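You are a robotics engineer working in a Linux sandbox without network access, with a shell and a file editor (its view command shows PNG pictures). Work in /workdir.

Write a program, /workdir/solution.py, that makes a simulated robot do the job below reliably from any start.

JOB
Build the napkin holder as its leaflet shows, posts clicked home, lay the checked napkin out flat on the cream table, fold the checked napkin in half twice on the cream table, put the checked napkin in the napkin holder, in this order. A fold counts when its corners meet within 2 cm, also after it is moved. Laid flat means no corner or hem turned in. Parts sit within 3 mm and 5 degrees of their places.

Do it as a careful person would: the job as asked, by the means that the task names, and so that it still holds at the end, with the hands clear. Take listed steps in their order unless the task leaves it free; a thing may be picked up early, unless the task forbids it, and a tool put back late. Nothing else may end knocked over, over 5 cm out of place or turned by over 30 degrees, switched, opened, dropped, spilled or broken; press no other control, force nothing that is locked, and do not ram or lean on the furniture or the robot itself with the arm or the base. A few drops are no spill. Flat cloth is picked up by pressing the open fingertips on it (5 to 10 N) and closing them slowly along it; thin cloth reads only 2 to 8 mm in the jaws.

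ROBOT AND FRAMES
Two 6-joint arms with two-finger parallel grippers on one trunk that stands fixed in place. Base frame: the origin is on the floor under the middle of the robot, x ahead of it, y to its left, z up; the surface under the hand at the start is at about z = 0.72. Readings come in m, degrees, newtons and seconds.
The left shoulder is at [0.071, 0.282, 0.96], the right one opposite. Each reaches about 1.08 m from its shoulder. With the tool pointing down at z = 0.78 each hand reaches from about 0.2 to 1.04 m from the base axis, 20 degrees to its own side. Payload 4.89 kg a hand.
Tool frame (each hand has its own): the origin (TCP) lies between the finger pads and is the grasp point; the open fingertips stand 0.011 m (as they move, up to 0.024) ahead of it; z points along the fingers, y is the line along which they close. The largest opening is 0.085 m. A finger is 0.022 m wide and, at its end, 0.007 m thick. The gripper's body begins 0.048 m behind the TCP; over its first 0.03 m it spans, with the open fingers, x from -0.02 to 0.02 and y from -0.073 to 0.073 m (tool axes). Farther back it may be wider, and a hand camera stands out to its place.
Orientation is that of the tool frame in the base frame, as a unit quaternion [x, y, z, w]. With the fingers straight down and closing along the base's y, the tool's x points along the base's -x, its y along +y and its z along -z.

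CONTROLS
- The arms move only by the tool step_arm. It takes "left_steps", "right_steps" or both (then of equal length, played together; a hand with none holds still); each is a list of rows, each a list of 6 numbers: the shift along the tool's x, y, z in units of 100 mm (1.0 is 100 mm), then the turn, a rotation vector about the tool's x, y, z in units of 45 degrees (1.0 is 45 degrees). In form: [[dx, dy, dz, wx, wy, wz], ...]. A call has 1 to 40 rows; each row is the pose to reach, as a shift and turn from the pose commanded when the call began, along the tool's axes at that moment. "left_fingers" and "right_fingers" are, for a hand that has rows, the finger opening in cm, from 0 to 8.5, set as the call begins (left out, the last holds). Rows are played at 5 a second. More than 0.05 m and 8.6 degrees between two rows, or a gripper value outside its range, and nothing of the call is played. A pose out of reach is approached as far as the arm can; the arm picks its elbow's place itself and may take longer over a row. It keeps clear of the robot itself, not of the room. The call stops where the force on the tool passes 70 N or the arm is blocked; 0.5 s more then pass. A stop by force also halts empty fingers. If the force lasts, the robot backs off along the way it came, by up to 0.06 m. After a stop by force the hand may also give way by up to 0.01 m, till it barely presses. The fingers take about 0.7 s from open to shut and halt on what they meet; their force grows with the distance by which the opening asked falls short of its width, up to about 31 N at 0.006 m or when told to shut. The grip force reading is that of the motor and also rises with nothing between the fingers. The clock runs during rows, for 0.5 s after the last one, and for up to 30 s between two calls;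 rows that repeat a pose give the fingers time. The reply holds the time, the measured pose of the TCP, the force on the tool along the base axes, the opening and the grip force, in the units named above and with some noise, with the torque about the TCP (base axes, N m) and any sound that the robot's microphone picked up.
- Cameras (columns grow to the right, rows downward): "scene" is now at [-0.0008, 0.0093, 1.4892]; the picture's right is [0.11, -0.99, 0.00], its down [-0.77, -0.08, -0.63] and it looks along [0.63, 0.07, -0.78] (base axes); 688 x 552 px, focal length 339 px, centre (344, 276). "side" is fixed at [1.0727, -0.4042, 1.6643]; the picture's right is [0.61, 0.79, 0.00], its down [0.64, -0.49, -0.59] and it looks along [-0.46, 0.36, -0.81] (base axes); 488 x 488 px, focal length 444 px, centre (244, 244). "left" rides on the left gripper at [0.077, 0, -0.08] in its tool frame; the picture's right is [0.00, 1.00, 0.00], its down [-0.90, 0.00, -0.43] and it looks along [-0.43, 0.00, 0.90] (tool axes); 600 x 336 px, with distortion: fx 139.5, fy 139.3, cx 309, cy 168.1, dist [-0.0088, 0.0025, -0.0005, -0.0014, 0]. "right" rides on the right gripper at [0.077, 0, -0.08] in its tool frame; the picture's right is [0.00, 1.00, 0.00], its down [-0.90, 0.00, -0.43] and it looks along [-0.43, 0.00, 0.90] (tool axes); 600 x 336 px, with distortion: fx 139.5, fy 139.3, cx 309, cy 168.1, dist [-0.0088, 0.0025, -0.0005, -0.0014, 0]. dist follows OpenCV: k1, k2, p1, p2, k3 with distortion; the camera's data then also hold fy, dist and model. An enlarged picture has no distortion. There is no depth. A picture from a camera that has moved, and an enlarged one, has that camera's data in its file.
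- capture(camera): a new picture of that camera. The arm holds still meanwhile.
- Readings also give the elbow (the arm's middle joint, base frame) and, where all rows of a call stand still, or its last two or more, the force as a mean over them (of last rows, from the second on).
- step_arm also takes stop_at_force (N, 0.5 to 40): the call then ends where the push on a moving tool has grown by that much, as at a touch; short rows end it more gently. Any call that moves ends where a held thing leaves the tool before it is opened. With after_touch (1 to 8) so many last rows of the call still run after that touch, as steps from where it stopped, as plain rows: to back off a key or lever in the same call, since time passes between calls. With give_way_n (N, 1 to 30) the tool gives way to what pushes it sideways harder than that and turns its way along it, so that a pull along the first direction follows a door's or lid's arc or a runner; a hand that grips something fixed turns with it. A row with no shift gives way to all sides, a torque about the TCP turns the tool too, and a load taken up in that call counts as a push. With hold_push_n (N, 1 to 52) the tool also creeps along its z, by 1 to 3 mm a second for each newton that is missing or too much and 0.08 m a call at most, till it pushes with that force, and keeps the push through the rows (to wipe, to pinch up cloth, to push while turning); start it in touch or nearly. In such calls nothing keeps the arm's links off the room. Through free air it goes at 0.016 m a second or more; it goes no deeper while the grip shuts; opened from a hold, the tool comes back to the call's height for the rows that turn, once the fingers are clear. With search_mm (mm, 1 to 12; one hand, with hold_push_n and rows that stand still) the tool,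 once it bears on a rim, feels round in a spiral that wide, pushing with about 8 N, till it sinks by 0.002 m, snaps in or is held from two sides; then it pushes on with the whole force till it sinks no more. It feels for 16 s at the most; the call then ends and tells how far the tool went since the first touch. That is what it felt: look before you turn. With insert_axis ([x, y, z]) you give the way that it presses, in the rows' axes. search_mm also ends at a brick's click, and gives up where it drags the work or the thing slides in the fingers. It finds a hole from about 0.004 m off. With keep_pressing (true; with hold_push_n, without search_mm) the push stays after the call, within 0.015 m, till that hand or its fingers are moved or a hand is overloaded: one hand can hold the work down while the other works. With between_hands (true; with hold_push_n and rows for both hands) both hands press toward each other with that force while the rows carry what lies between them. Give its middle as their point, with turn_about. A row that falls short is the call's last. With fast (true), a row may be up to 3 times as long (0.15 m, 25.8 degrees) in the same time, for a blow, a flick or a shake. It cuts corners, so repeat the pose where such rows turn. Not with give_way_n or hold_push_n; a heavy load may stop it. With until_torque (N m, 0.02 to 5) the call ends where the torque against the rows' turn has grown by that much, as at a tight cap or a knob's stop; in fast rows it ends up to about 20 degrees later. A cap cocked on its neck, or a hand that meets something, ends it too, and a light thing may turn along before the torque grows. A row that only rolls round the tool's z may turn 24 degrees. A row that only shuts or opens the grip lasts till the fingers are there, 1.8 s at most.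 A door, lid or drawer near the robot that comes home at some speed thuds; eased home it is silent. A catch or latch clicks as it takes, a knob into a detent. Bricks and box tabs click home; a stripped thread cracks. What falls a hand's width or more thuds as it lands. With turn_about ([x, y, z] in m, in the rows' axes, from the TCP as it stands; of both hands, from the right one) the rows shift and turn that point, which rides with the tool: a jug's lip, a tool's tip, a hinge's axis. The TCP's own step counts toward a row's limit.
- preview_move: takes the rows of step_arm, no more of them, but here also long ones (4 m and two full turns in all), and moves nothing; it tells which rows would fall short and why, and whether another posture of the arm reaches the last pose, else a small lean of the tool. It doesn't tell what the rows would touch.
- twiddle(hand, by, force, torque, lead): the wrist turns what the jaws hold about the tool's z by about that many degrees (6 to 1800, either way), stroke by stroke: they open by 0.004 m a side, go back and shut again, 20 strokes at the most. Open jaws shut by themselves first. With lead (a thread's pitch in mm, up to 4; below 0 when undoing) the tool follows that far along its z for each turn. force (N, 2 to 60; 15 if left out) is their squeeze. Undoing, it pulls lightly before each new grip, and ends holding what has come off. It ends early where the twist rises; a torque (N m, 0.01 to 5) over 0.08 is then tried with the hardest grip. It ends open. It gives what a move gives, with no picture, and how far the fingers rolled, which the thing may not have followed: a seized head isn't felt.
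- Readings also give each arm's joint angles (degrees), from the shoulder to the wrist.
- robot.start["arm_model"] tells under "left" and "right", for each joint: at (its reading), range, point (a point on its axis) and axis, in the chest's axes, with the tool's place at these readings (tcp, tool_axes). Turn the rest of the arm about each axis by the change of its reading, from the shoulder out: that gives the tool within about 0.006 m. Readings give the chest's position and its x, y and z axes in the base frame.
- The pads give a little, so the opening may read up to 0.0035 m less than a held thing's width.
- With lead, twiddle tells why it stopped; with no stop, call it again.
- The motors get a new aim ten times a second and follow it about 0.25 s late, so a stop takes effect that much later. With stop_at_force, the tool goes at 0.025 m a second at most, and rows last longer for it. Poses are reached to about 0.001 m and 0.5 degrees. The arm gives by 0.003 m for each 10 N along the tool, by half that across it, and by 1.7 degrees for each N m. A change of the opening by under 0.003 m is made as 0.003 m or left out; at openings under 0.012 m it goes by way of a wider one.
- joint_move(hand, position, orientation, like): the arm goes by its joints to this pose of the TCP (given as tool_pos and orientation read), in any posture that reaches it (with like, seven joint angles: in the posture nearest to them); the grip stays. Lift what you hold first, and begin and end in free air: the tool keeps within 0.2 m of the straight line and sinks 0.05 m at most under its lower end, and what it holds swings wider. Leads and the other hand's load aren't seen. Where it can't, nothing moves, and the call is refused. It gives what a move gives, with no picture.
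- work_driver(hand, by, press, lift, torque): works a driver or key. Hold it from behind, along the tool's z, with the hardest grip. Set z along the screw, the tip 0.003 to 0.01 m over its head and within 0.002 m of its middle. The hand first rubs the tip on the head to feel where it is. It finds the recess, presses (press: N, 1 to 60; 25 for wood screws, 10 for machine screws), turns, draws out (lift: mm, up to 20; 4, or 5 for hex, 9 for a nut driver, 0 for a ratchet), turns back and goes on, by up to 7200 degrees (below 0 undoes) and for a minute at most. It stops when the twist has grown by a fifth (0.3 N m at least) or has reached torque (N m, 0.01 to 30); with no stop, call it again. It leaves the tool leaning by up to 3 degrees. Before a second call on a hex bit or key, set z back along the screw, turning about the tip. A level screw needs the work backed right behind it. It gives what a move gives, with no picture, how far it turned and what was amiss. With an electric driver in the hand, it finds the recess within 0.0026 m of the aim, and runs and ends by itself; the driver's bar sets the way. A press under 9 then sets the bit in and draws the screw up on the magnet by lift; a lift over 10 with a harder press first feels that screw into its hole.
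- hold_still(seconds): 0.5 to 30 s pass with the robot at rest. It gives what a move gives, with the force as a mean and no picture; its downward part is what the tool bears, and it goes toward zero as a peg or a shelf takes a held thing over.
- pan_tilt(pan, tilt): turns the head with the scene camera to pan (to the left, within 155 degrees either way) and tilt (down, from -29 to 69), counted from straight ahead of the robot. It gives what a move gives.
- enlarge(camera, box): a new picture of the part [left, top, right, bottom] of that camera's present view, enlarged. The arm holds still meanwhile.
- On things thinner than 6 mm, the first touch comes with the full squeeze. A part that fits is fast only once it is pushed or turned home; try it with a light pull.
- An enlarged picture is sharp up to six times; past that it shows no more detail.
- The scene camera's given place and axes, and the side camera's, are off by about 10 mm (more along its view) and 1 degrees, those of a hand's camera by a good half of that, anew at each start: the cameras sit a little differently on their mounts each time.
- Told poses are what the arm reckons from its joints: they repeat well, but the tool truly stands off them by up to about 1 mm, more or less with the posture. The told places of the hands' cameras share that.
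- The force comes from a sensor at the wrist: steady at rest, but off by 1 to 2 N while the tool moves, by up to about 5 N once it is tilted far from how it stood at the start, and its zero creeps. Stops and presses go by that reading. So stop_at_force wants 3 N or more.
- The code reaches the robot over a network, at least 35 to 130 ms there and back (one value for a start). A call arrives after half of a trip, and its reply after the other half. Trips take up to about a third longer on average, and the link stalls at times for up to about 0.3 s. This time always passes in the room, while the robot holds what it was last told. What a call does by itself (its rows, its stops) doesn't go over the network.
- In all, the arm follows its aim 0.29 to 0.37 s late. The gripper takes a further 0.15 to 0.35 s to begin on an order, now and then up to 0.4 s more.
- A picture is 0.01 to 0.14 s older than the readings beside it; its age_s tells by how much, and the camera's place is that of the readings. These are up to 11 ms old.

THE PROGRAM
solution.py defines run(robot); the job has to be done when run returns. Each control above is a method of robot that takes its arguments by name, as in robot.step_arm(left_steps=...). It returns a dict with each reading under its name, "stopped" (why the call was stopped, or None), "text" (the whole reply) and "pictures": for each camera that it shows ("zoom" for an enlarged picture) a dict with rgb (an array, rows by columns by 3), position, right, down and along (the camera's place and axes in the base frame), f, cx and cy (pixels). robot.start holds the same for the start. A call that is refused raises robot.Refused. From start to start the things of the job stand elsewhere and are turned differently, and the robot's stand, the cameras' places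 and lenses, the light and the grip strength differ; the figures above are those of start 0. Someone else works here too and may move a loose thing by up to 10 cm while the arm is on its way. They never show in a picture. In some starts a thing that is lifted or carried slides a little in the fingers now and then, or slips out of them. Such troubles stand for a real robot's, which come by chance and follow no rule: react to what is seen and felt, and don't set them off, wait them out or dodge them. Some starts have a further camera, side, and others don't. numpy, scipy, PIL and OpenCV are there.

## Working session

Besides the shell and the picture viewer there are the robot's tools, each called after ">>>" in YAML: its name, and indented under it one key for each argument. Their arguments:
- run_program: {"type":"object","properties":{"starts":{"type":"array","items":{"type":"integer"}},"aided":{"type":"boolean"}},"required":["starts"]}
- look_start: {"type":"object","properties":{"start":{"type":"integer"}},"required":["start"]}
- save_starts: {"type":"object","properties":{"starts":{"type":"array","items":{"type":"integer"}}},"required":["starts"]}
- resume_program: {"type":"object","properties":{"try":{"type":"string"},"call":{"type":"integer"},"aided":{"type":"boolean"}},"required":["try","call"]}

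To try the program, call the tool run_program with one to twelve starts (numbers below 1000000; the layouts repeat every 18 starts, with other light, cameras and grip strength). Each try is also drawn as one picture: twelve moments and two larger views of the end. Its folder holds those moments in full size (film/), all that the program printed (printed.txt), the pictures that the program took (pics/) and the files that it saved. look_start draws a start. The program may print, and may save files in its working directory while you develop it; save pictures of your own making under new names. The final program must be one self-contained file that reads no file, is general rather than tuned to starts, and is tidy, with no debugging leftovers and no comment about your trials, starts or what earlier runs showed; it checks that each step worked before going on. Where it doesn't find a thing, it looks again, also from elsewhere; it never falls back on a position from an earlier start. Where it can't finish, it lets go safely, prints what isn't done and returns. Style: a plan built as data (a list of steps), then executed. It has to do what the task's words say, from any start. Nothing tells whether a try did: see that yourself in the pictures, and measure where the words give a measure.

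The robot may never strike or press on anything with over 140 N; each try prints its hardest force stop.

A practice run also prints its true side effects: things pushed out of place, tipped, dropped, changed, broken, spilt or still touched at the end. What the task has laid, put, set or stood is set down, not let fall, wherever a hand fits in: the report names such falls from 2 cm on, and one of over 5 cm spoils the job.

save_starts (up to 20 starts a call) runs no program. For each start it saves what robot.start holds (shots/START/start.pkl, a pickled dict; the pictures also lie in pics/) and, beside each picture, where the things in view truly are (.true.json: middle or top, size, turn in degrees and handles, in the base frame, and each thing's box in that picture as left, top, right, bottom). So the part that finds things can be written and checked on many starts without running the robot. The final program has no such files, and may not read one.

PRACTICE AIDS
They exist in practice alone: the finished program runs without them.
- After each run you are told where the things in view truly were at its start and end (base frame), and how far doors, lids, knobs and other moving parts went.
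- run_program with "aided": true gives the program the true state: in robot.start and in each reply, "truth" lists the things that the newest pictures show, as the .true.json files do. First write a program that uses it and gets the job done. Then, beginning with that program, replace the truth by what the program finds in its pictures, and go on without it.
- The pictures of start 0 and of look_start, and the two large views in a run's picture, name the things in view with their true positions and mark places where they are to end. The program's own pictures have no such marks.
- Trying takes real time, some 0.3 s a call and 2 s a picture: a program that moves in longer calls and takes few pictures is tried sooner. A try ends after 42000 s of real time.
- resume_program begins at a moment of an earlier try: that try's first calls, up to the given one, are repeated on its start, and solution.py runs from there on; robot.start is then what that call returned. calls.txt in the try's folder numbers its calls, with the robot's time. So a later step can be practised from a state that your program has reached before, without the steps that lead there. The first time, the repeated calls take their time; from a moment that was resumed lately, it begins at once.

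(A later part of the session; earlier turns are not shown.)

```bash
cd /workdir; cat src/outline.py src/dev.py tmp/ins.py; cat mkdev.sh; cat src/eye.py
```

```text
# ---------------------------------------------------------------- the napkin's outline

SIDE, CHECK, BLUR = 0.331, 0.083, 0.0035
Tip = collections.namedtuple("Tip", "place out angle")


class Outline:
    """The napkin as it lies, seen from above: `mask` and `shade` are maps on the plan."""

    def __init__(self, plan, mask, shade):
        contours, _ = cv2.findContours(mask.astype(np.uint8), cv2.RETR_EXTERNAL, cv2.CHAIN_APPROX_NONE)
        rim = ndimage.gaussian_filter1d(plan.places(max(contours, key=len)[:, 0, ::-1]), 1.0, axis=0, mode="wrap")
        along = np.cumsum(np.linalg.norm(rim - np.roll(rim, 1, 0), axis=1))
        self.rim = np.column_stack([np.interp(np.arange(along[0], along[-1], 0.002), along, v) for v in rim.T])
        self.plan, self.mask, self.shade = plan, mask, shade
        self.stripes = mask & (cv2.morphologyEx(shade, cv2.MORPH_TOPHAT, np.ones((7, 7))) > 0.25)
        self.middle = plan.places(np.argwhere(mask).mean(0))
        self.share = mask.sum() * plan.cell ** 2 / SIDE ** 2
        self.depths = (ndimage.distance_transform_edt(mask) - ndimage.distance_transform_edt(~mask)) * plan.cell

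    def depth(self, points):
        """How far the points lie inside the outline."""
        return ndimage.map_coordinates(self.depths, self.plan.cells(np.atleast_2d(points)).T, order=1, mode="nearest")

    def edge(self, point, way):
        """Where the cloth ends on the way from the point."""
        ray = point + np.outer(np.arange(0, SIDE, 0.001), unit(way))
        return ray[np.argmax(self.depth(ray) < 0)] - unit(way) * BLUR

    def paleness(self, way):
        """How much paler than the cloth behind it the hem on that side is."""
        across = np.cross(UP, way)
        hem = np.array([self.edge(self.middle + across * np.ptp(self.rim @ across) * k, way) for k in np.linspace(-0.4, 0.4, 25)])
        outer, inner = (ndimage.map_coordinates(self.shade, self.plan.cells(hem - way * depth).T, order=1) for depth in (0.003, 0.02))
        return np.median(outer) - np.median(inner)

    def tip(self, way):
        """The outline's farthest point that way, the way in which it points and its angle."""
        place, cloth = self.rim[np.argmax(self.rim @ way)], self.plan.places(np.argwhere(self.mask))
        near = cloth[np.linalg.norm(cloth - place, axis=1) < 0.06]
        out = unit(place - near.mean(0))
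        return Tip(place - out * BLUR, out, len(near) * self.plan.cell ** 2 / (np.pi * 0.06 ** 2) * 360)

    def top_corner(self, tip):
        """The top layer's corner: that tip, unless two stripes that cross one check from it show it to lie farther in."""
        places = Plan(tip.place, 0.07, 0.002, tip.place[2]).grid().reshape(-1, 3)
        places = places[(np.linalg.norm(places - tip.place, axis=1) < 0.07) & (self.depth(places) > -0.018)]
        stripes, run, fits = ndimage.gaussian_filter(self.stripes.astype(float), 1.5), np.arange(0.012, 0.145, 0.004), []
        for angle, skew in itertools.product(range(-27, 28, 3), (-4, -2, 0, 2, 4)):
            a, b = (direction(heading(-tip.out) + angle + side * (45 + skew)) for side in (1, -1))
            lines = places[:, None, None] + np.array([CHECK * a + np.outer(run, b), CHECK * b + np.outer(run, a)])
            found = ndimage.map_coordinates(stripes, np.moveaxis(self.plan.cells(lines), -1, 0), order=1).mean(2)
            scores = np.sqrt(found.prod(1)) - 2.5 * np.linalg.norm(places - tip.place, axis=1)
            fits.append((scores.max(), Tip(places[scores.argmax()] + unit(a + b) * BLUR, -unit(a + b), 90 + 2 * skew)))
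        score, corner = max(fits, key=lambda fit: fit[0])
        return corner if score > 0.3 and norm(corner.place - tip.place) > 0.02 and self.depth(corner.place)[0] > 0.01 else tip

    def band(self, angle):
        """The middle of the napkin along that heading if its hems ran across it, and how well the stripes agree."""
        normal = direction(angle)
        rim = (self.rim - self.middle) @ normal
        stripes = (self.plan.places(np.argwhere(self.stripes)) - self.middle) @ normal
        spare = (SIDE - np.ptp(rim)) / 2
        middles = (rim.max() + rim.min()) / 2 + np.linspace(-1, 1, 41) * max(spare, 0)

        def near(values, line):
            return np.exp(-((values - middles[:, None] - line) / 0.005) ** 2).sum(1)

        scores = sum(near(stripes, k * CHECK) for k in (-1, 0, 1)) + sum(near(rim, k * SIDE / 2) for k in (-1, 1))
        return scores.max() * ramp(spare, -0.02, -0.003), angle, middles[scores.argmax()]

    def corners(self):
        """Where the four corners would be, in turn, if nothing were turned in."""
        first = max(self.band(angle) for angle in np.arange(0, 180, 1.5))
        first = max(self.band(first[1] + angle) for angle in np.arange(-1, 1.1, 0.5))
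        second = max(self.band(first[1] + 90 + angle) for angle in np.arange(-8, 8.1, 0.5))
        normals = np.array([direction(first[1]), direction(second[1]), UP])
        return np.array([self.middle + np.linalg.solve(normals, (first[2] + a * SIDE / 2, second[2] + b * SIDE / 2, 0))
                         for a, b in ((1, 1), (-1, 1), (-1, -1), (1, -1))])

    def gaps(self):
        """Points along the hems' proper places, corners first, as (distance from the cloth, point, way out)."""
        centre, found = self.corners.mean(0), []
        for share, (corner, following) in itertools.product(np.arange(8) / 8, zip(self.corners, np.roll(self.corners, -1, 0))):
            point = corner + share * (following - corner)
            out = unit((corner + following) / 2 - centre) if share else unit(corner - centre)
            nearest = self.rim[np.linalg.norm(self.rim - point, axis=1).argmin()]
            found.append((-self.depth(point)[0], point, unit(out * 0.008 + point - nearest)))
        return found

    def bluntness(self):
        """How far each corner falls short of the place where the two hems beside it would meet."""
        steps, meetings = np.arange(0.055, 0.16, 0.01), []
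        for k, corner in enumerate(self.corners):
            lines = [(UP, 0)]
            for along in (unit(self.corners[k - 1] - corner), unit(self.corners[k - 3] - corner)):
                out = np.cross(UP, along) * np.sign(np.cross(UP, along) @ (corner - self.middle))
                slope, offset = np.polyfit(steps, [(self.edge(corner + along * step - out * 0.06, out) - corner) @ out for step in steps], 1)
                lines.append((out - along * slope, offset))
            meetings.append(corner + np.linalg.solve(*zip(*lines)))
        return -self.depth(meetings)

    def tips(self):
        return [self.tip(unit(corner - self.corners.mean(0))) for corner in self.corners]

    def flat(self):
        """Does the whole square show, with no corner or hem turned in?"""
        if self.share < 0.945 or max(gap for gap, _, _ in self.gaps()) > 0.02:
            return False
        tips = [tip.place for tip in self.tips()]
        return self.bluntness().max() < 0.007 and min(norm(tips[k] - tips[k - 1]) for k in range(4)) > SIDE - 0.025

    def box(self):
        """The middle of the smallest rectangle around the outline and its two sides as vectors, the longer first."""
        corners = self.plan.places(cv2.boxPoints(cv2.minAreaRect(self.plan.cells(self.rim).astype(np.float32))))
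        return corners.mean(0), *sorted((corners[1] - corners[0], corners[2] - corners[1]), key=norm, reverse=True)

    def measures(self, length, width, over):
        """Is it a rectangle of that size, larger by `over` at most?"""
        _, long, short = self.box()
        return (all(-0.035 < excess < over for excess in (norm(long) - length, norm(short) - width))
                and self.share * SIDE ** 2 > 0.85 * norm(long) * norm(short))


def blueness(view, points):
    """How much bluer than the table the points look; NaN where they are out of the picture or behind the fingers."""
    red, _, blue = untinted(view)
    rays = (points - view.place) @ view.fingers[0][1][:3, :3]
    return np.where(-rays[..., 0] < 0.65 * rays[..., 2], view.sample(view.project(points), blue - red), np.nan)


def trace(view, middle, allowed):
    """The outline of the napkin about the middle and at its height, or None, and whether all of it shows. `allowed` tells
    at which points it may lie."""
    plan = Plan(middle, 0.45, 0.002, middle[2] + 0.003)
    places = plan.grid()
    blue, red = blueness(view, places), np.nan_to_num(plan.draw(view, view.logs[..., 0]))
    shown, pale = np.isfinite(blue), red > np.percentile(view.logs[..., 0], 90) - 0.65
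    # The stripes are hardly bluer than the plate, but far paler.
    blue = np.where(shown & allowed(places) & (pale | (blue > 0.42)), blue, 0)
    core = ndimage.binary_opening(blue > 0.42, iterations=2)
    labels, count = ndimage.label(ndimage.binary_dilation(core, iterations=5))
    if not count:
        return None, False
    near = labels == 1 + ndimage.sum(core, labels, range(1, count + 1)).argmax()
    mask = ndimage.binary_fill_holes(ndimage.binary_closing(near & (blue > 0.15), iterations=2))
    mask = ndimage.binary_opening(mask)
    if mask.sum() * plan.cell ** 2 < 0.004:
        return None, False
    return Outline(plan, mask, red), bool(ndimage.binary_erosion(shown, iterations=3)[mask].all())
import os, time, pickle
np.set_printoptions(precision=4, suppress=True, linewidth=150)
START = int(os.getcwd().split('start')[-1].split('_')[0]) if 'start' in os.getcwd() else -1
T0 = time.time()
_call = Rig.call
def _logged(self, name, **k):
    r = _call(self, name, **k)
    self.n = getattr(self, 'n', 0) + 1
    extra = [l for l in r['text'].split('\n') if not l.startswith(('t:', 'left_', 'right_', 'chest', 'head', 'left j', 'right j')) and 'times; it has' not in l]
    with open('log.txt', 'a') as f:
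        f.write(f"#{self.n} t={self.state['t']} real={time.time()-T0:.0f} {name} " + str({a: (len(b) if a.endswith('_steps') else b) for a, b in k.items()}) + ''.join(
            f" | {h[0]} {self.state[h+'_tool_pos']} F{self.state[h+'_ft_force']} o={self.state[h+'_opening']} g={self.state[h+'_gripper_force']}" for h in HANDS if h + '_steps' in k) + ' ' + ' / '.join(extra) + '\n')
    return r
Rig.call = _logged
def note(*a):
    with open('log.txt', 'a') as f:
        print('   >>', *a, file=f)
def truth(rig, name):
    return [t for t in rig.state.get('truth', []) if t['name'] == name]
def snap(rig, cam, p, rad, tag):
    "dev picture about world point p"
    if cam in HANDS:
        c = dict(f=139.5, cx=309, cy=168); d = apply(np.linalg.inv(rig.tool(cam)), p) - vec(.077, 0, -.08)
        v = vec(d[1], d @ vec(-.903, 0, -.43), d @ vec(-.43, 0, .903)); W, H = 600, 336
    else:
        if not hasattr(rig, 'sc') or rig.sc[0] != rig.state['head pan, tilt']:
            rig.sc = rig.state['head pan, tilt'], rig.call('capture', camera='scene')['pictures']['scene']
        c = rig.sc[1]; d = p - c['position']; v = vec(d @ c['right'], d @ c['down'], d @ c['along']); H, W = c['rgb'].shape[:2]
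    u = c['cx'] + c['f'] * v[0] / v[2]; w = c['cy'] + c['f'] * v[1] / v[2]; r = c['f'] * rad / v[2]
    rx = min(r * W / H, W / 2); r = min(r, H / 2); u = np.clip(u, rx, W - rx); w = np.clip(w, r, H - r)
    pic = rig.call('enlarge', camera=cam, box=[int(u - rx), int(w - r), int(u + rx), int(w + r)])['pictures']['zoom']
    cv2.imwrite(f's{rig.n:03d}_{tag}.png', pic['rgb'][:, :, ::-1])
    return pic
def dbg(view, tag, *things):
    global DBG
    DBG = globals().get('DBG', 0) + 1
    k = 2 if tag == 'stock' else 1
    im = cv2.resize(view.rgb, None, fx=k, fy=k, interpolation=cv2.INTER_CUBIC)
    for shape, frame in things:
        for p in visible_edges(view, shape, frame, [t for t in things if t[0] is not shape])[1]:
            cv2.circle(im, (int((p[0] * k + (k - 1) / 2) * 8), int((p[1] * k + (k - 1) / 2) * 8)), 5, (0, 255, 0), -1, cv2.LINE_AA, 3)
    cv2.imwrite(f'd{DBG:03d}_{tag}.jpg', im[:, :, ::-1])
    pickle.dump((dict(rgb=view.rgb, told=view.told, frame=view.frame, f=view.f, centre=view.centre, white=view.white, fingers=[(s.boxes, f) for s, f in view.fingers]), [(s.boxes, f) for s, f in things]), open(f'd{DBG:03d}_{tag}.pkl', 'wb'))
    note('pic', DBG, tag)
LAST = {}
def _px(napkin, p):
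    c = napkin.plan.cells(p); return int((napkin.plan.count - c[1]) * 2), int((napkin.plan.count - c[0]) * 2)
def dbg_cloth(bench, view, napkin, whole):
    global DBG
    DBG = globals().get('DBG', 0) + 1
    t = truth(bench.rig, 'checked napkin'); t = t[0] if t else None
    pickle.dump((dict(rgb=view.rgb, told=view.told, frame=view.frame, f=view.f, centre=view.centre, white=view.white, fingers=[(s.boxes, f) for s, f in view.fingers]), []), open(f'd{DBG:03d}_cloth.pkl', 'wb'))
    pickle.dump(dict(truth=t, table=bench.table, holder=bench.holder, spot=bench.spot, trail=bench.trail, back=(bench.back, bench.back_end), middle=None if napkin is None else napkin.middle, call=bench.rig.n, fitted=list(bench.fitted), eyes={h: (e.mount, e.trim, e.white, e.lens.f, e.lens.centre) for h, e in bench.eyes.items()}, more={k: v for k, v in vars(bench).items() if k not in ('rig', 'eyes', 'fitted', 'loose', 'load', 'rounds', 'seen')}), open(f'd{DBG:03d}_state.pk', 'wb'))
    if napkin is None:
        cv2.imwrite(f'c{DBG:03d}.jpg', view.rgb[:, :, ::-1]); return note('pic', DBG, 'no napkin')
    im = np.nan_to_num(napkin.plan.draw(view, view.rgb.astype(np.float32)))[::-1, ::-1, ::-1].astype(np.uint8)
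    im = cv2.resize(im, None, fx=2, fy=2, interpolation=cv2.INTER_CUBIC)
    for p in napkin.rim[::3]: cv2.circle(im, _px(napkin, p), 1, (0, 255, 255), -1)
    sq = napkin.share > 0.6
    if sq: cv2.polylines(im, [np.array([_px(napkin, p) for p in napkin.corners])], True, (0, 160, 0), 1)
    for k, p in enumerate(t['own_corners'] if t else []): cv2.circle(im, _px(napkin, np.array(p)), 5, (0, 0, 255), 2); cv2.putText(im, str(k), _px(napkin, np.array(p) + (0.01, 0, 0)), 0, 0.6, (0, 0, 255), 2)
    _, a, b = napkin.box()
    text = f"#{bench.rig.n} a={napkin.share:.3f} box={norm(a):.3f}x{norm(b):.3f}" + (f" gap={max(g[0] for g in napkin.gaps()):.3f}" if sq else '') + (f" open={t['lies_open']} top={t['top_z']}" if t else '')
    u, v = _px(napkin, napkin.middle); u, v = np.clip(u, 270, 630), np.clip(v, 270, 630)
    LAST.update(im=im, napkin=napkin, name=f'c{DBG:03d}.jpg', crop=(slice(v - 270, v + 270), slice(u - 270, u + 270)))
    cv2.putText(im, text, (u - 268, v + 262), 0, 0.48, (0, 0, 0), 3); cv2.putText(im, text, (u - 268, v + 262), 0, 0.48, (255, 255, 255), 1)
    cv2.imwrite(LAST['name'], im[LAST['crop']])
    c = np.array(t['own_corners']) if t else None
    note('cloth', DBG, text, '' if whole else 'CUT', '' if t is None else f"d={[round(1000 * norm(c[i] - c[j])) for i, j in ((0, 1), (1, 2), (2, 3), (3, 0), (0, 2), (1, 3))]} z={(1000 * (c[:, 2] - TABLE)).round().astype(int).tolist()}")
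def dbg_plan(tag, tools):
    for hand, T in tools.items():
        p = apply(T, UP * 0.02); y = T[:3, 1] * (0.008 if tag == 'sweep' else 0.028)
        if LAST and LAST['napkin'] is not None:
            cv2.line(LAST['im'], _px(LAST['napkin'], p - y), _px(LAST['napkin'], p + y), (255, 0, 255) if hand == 'left' else (0, 255, 0), 3)
            cv2.imwrite(LAST['name'], LAST['im'][LAST['crop']])
    note(tag, [(h[0], T[:2, 3].round(3).tolist(), round(swing_and_yaw(T[:3, :3])[1]), round(np.degrees(np.arccos(min(1, -T[2, 2]))))) for h, T in tools.items()])
def dbg_map(free):
    cv2.imwrite('map.png', cv2.resize(free[::-1, ::-1].astype(np.uint8) * 255, None, fx=2, fy=2, interpolation=cv2.INTER_NEAREST))
def dbg_hands(bench, tag, hands, box=(195, 90, 425, 280)):
    if not DETAIL: return
    for h in hands:
        pic = bench.rig.call('enlarge', camera=h, box=list(box))['pictures']['zoom']
        cv2.imwrite(f's{bench.rig.n:03d}{h[0]}_{tag}.jpg', pic['rgb'][:, 60:-60, ::-1])
        t = truth(bench.rig, 'checked napkin')
        if t:
            c = np.array(t[0]['own_corners']); k = apply(np.linalg.inv(bench.rig.tool(h)), c) * 1000
            note(tag, 'o', bench.rig.opening(h), ((c - (0, 0, TABLE)) * 1000).round().astype(int).tolist(), 'd', [round(1000 * norm(c[i] - c[j])) for i, j in ((0, 1), (1, 2), (2, 3), (3, 0), (0, 2), (1, 3))], 'tool', k[np.linalg.norm(k, axis=1) < 50].round().astype(int).tolist())
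DETAIL = True
def dbg_cap():
    if time.time() - T0 > CAP: raise TimeUp()
class TimeUp(Exception): pass

CAP = 3600
def dbg_hang(bench):
    if not DETAIL: return
    rig = bench.rig; p = (rig.place('left') + rig.place('right')) / 2 - UP * 0.17
    if 'side' in rig.robot.start['pictures']:
        c = rig.robot.start['pictures']['side']; d = p - c['position']; v = vec(d @ c['right'], d @ c['down'], d @ c['along'])
        r = c['f'] * 0.3 / v[2]; u, w = (np.clip(c[k] + c['f'] * v[i] / v[2], r, 488 - r) for i, k in enumerate(('cx', 'cy')))
        pic = rig.call('enlarge', camera='side', box=[int(u - r), int(w - r), int(u + r), int(w + r)])['pictures']['zoom']
        cv2.imwrite(f's{rig.n:03d}s_hang.jpg', pic['rgb'][:, :, ::-1])
    try: snap(rig, 'scene', p, 0.25, 'hang')
    except Exception as e: note('snap', e)
RNG = np.random.default_rng(START + 1)
def variant(name, options):
    choice = options[RNG.integers(len(options))]
    note('variant', name, choice)
    return choice
def dbg_round(plan):
    dbg_plan('round', plan.tools)
    grasp, L = plan.grasp, plan.landing
    note('plan', {CONE: 'cone', TRIANGLE: 'tri', SQUARE: 'sq'}[grasp.shape], round(plan.cost, 2), round(grasp.cost, 2), '', 'scrape' * L.scraped, ''.join('d' if norm(h.drag) else 'b' for h in grasp.holds.values()), 'push', 6, 'spin', round(plan.spin), 'way', round(heading(L.way)), 'run', round(L.run - grasp.shape.length / 2, 2), L.centre[:2])
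AGAIN = True
def dbg_again():
    note('FINISHED', round(time.time() - T0))
    if AGAIN and time.time() - T0 < CAP - 500: raise Spoilt('once more')
def dbg_even(bench, napkin, holds):
    if not DETAIL or len(bench.hems) > 1: return
    out = []
    for h, hold in holds.items():
        view = bench.eyes[h].look(area(hold.point, 0.1, 0)); p = at_height(fingertips(bench, h), TABLE + 0.003); inw = unit(at_height(napkin.middle - p, 0))
        d = [stripe_offset(view, p + hold.across * s * (CHECK - hold.bite / 2), hold.across * s, inw * 0.012) for s in (1, -1)]
        out.append([None if x is None else round(1000 * x, 1) for x in d])
    note('even', out, 'across', hold.across[:2].round(2))
def dbg_parallax(bench, napkin):
    if not DETAIL: return
    global DBG
    for y in (0.2, -0.2):
        m = at_height(napkin.middle, TABLE); look_down(bench, m + LEFT * y, 0.42)
        h = min(HANDS, key=lambda h: norm(bench.rig.place(h) - m - LEFT * y)); view = bench.eyes[h].look(area(m, 0.22, 0)); DBG += 1
        pickle.dump((dict(rgb=view.rgb, told=view.told, frame=view.frame, f=view.f, centre=view.centre, white=view.white, fingers=[(s.boxes, f) for s, f in view.fingers]), []), open(f'd{DBG:03d}_par.pkl', 'wb'))

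def dbg_corner(bench):
    global DBG
    if not DETAIL: return
    n = LAST['napkin']; out = unit(sum(bench.hems)); tip = n.tip(out).place
    for k, (d, off) in enumerate(((0.3, 0), (0.27, 0.1))):
        look_down(bench, tip + out * off, d); h = min(HANDS, key=lambda h: norm(bench.rig.place(h) - tip))
        view = bench.eyes[h].look(area(tip - out * 0.03, 0.06, 0)); DBG += 1
        cv2.imwrite(f'k{DBG:03d}.png', view.rgb[:, :, ::-1])
        pickle.dump((dict(rgb=view.rgb, told=view.told, frame=view.frame, f=view.f, centre=view.centre, white=view.white, fingers=[(s.boxes, f) for s, f in view.fingers]), []), open(f'd{DBG:03d}_corner.pkl', 'wb'))

def _safe(f):
    def g(*a, **k):
        try: return f(*a, **k)
        except Exception as e: note('DEBUGFAIL', f.__name__, repr(e)[:150])
    return g
dbg_corner, dbg_even, dbg_parallax, dbg, dbg_cloth, dbg_plan, dbg_hands, dbg_hang, dbg_round, dbg_map = map(_safe, (dbg_corner, dbg_even, dbg_parallax, dbg, dbg_cloth, dbg_plan, dbg_hands, dbg_hang, dbg_round, dbg_map))
import sys; sys.path.insert(0,'/workdir')
from st import *
import re,os
def cloth_tips(view, middle):
    """The sharp tips of the napkin's outline about that place in the holder."""
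    plan, (red, _, blue) = Plan(middle, 0.06, 0.0005, PLATE_TOP + 0.002), untinted(view)
    red, blue = (np.nan_to_num(plan.draw(view, colour)) for colour in (red, blue))
    level = np.median(blue[blue - red > 0.42])
    mask = (blue - red > 0.42) | (blue - red > 0.05) & (blue > level - 0.36)
    labels, count = ndimage.label(ndimage.binary_opening(mask))
    mask = labels == 1 + np.bincount(labels.ravel())[1:].argmax()
    mask = ndimage.binary_fill_holes(cv2.morphologyEx(mask.astype(np.uint8), cv2.MORPH_CLOSE, np.ones((3, 3))))
    around = np.where(mask, ndimage.gaussian_filter(mask.astype(float), 4), 1)
    tips = plan.places(np.argwhere((around < 0.42) & (around == ndimage.minimum_filter(around, 7))))
    global M; M=mask,plan
    return [tip for tip in tips if norm(tip - middle) < 0.045]
ims=[]
for f in sorted(glob.glob(f'runs/{sys.argv[1]}*/d*_corner.pkl')):
    k=int(os.path.basename(f)[1:4]); d=os.path.dirname(f)
    j=max(j for j in range(k) if os.path.exists(f'{d}/d{j:03d}_state.pk'))
    (name,n,v,c,s),=dataset(f'{d}/d{j:03d}_cloth.pkl'); true=max(norm(a-b) for a in c for b in c)
    if true>.05: continue
    out=unit(sum(s['more']['hems'])); tip=n.tip(out).place; view,_=reload_view(G,f)
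    tips=cloth_tips(view,tip); mask,plan=M
    im=np.nan_to_num(plan.draw(view,view.rgb.astype(np.float32))).astype(np.uint8)[...,::-1].copy()
    im[mask&~ndimage.binary_erosion(mask)]=(0,255,255); im=cv2.resize(im,None,fx=1.25,fy=1.25)
    px=lambda p:tuple((plan.cells(p)[::-1]*1.25).astype(int).tolist())
    for p in c: q=view.place+(p-view.place)*(view.place[2]-plan.origin[2])/(view.place[2]-p[2]); cv2.circle(im,px(q),2,(0,0,255),-1)
    for p in tips: cv2.circle(im,px(p),6,(0,255,0),1)
    cv2.putText(im,'%s %d true %d seen %d'%(d[-3:],k,1000*true,1000*max([norm(a-b) for a in tips for b in tips]+[-.001])),(3,14),0,.5,(0,0,255),2); ims.append(im)
while len(ims)%6: ims.append(ims[0]*0)
cv2.imwrite('tmp/a.png',np.vstack([np.hstack(ims[i:i+6]) for i in range(0,len(ims),6)]))
./mk.py core eye fit find outline bench build hands room flat fold dev main


# ---------------------------------------------------------------- pictures

class View:
    """An undistorted picture; `frame` holds the camera's place and its right, down and along axes."""

    def __init__(self, picture, trim=np.eye(4), white=None):
        self.rgb, self.white = picture["rgb"], white
        self.told = camera_frame(picture)
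        self.frame = self.told @ trim
        self.f, self.centre = picture["f"], vec(picture["cx"], picture["cy"]) - 0.5
        self.logs = np.log(cv2.GaussianBlur(self.rgb.astype(np.float32), (0, 0), 0.7) + 12)
        self.fingers = []

    @property
    def place(self):
        return self.frame[:3, 3]

    def project(self, points):
        local = (np.asarray(points) - self.place) @ self.frame[:3, :3]
        return self.centre + self.f * local[..., :2] / np.maximum(local[..., 2:], 1e-4)

    def scale(self, points):
        """Pixels to the metre at these points."""
        return self.f / np.maximum((points - self.place) @ self.frame[:3, 2], 0.02)

    def sample(self, pixels, image=None):
        """Colours at the pixels; NaN outside the picture."""
        image = self.rgb.astype(np.float32) if image is None else image
        grid = pixels.astype(np.float32).reshape(len(pixels), -1, 2)
        colours = cv2.remap(image, grid, None, cv2.INTER_LINEAR, borderValue=(np.nan,) * 3)
        return colours.reshape(pixels.shape[:-1] + image.shape[2:])


def camera_frame(picture):
    axes = np.column_stack([picture["right"], picture["down"], picture["along"]])
    return pose(picture["position"], Rotation.from_matrix(axes).as_matrix())


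class Eye:
    """The camera on one hand; `trim` corrects its told place and `white` is the table's tint in it."""

    def __init__(self, rig, hand):
        self.rig, self.hand = rig, hand
        self.lens = View(rig.robot.start["pictures"][hand])
        self.mount = np.linalg.inv(rig.tool(hand)) @ self.lens.told
        self.trim, self.white = np.eye(4), None

    def look(self, points=None):
        """An enlarged picture that takes in the points as far as it can, or else the whole view."""
        tool, size = self.rig.tool(self.hand), vec(*self.lens.rgb.shape[1::-1])
        low, high = vec(0, 0), size
        if points is not None:
            self.lens.frame = tool @ self.mount @ self.trim
            pixels = self.lens.project(points).clip(0, size)
            low, high = pixels.min(0), pixels.max(0)
        half = np.maximum((high - low) / 2, 24)
        middle = ((low + high) / 2).clip(half, size - half)
        box = np.r_[np.floor(middle - half), np.ceil(middle + half)].astype(int).tolist()
        picture = self.rig.call("enlarge", camera=self.hand, box=box)["pictures"]["zoom"]
        # The camera's place is reckoned from the tool's reading, so that the two can't disagree.
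        place = self.rig.place(self.hand) + camera_frame(picture)[:3, :3] @ self.mount[:3, :3].T @ self.mount[:3, 3]
        view = View({**picture, "position": place}, self.trim, self.white)
        view.fingers = [(fingers_shape(round(self.rig.opening(self.hand), 3)), tool)]
        if self.white is None:
            view.white = self.white = table_white(view)
        return view

    def aim(self, target, distance, axes, slope=0.2):
        """The tool pose with these axes whose camera sees the target, at that slope towards the fingers."""
        return pose(target - axes @ (unit((-slope, 0, 1)) * distance + self.mount[:3, 3]), axes)
```

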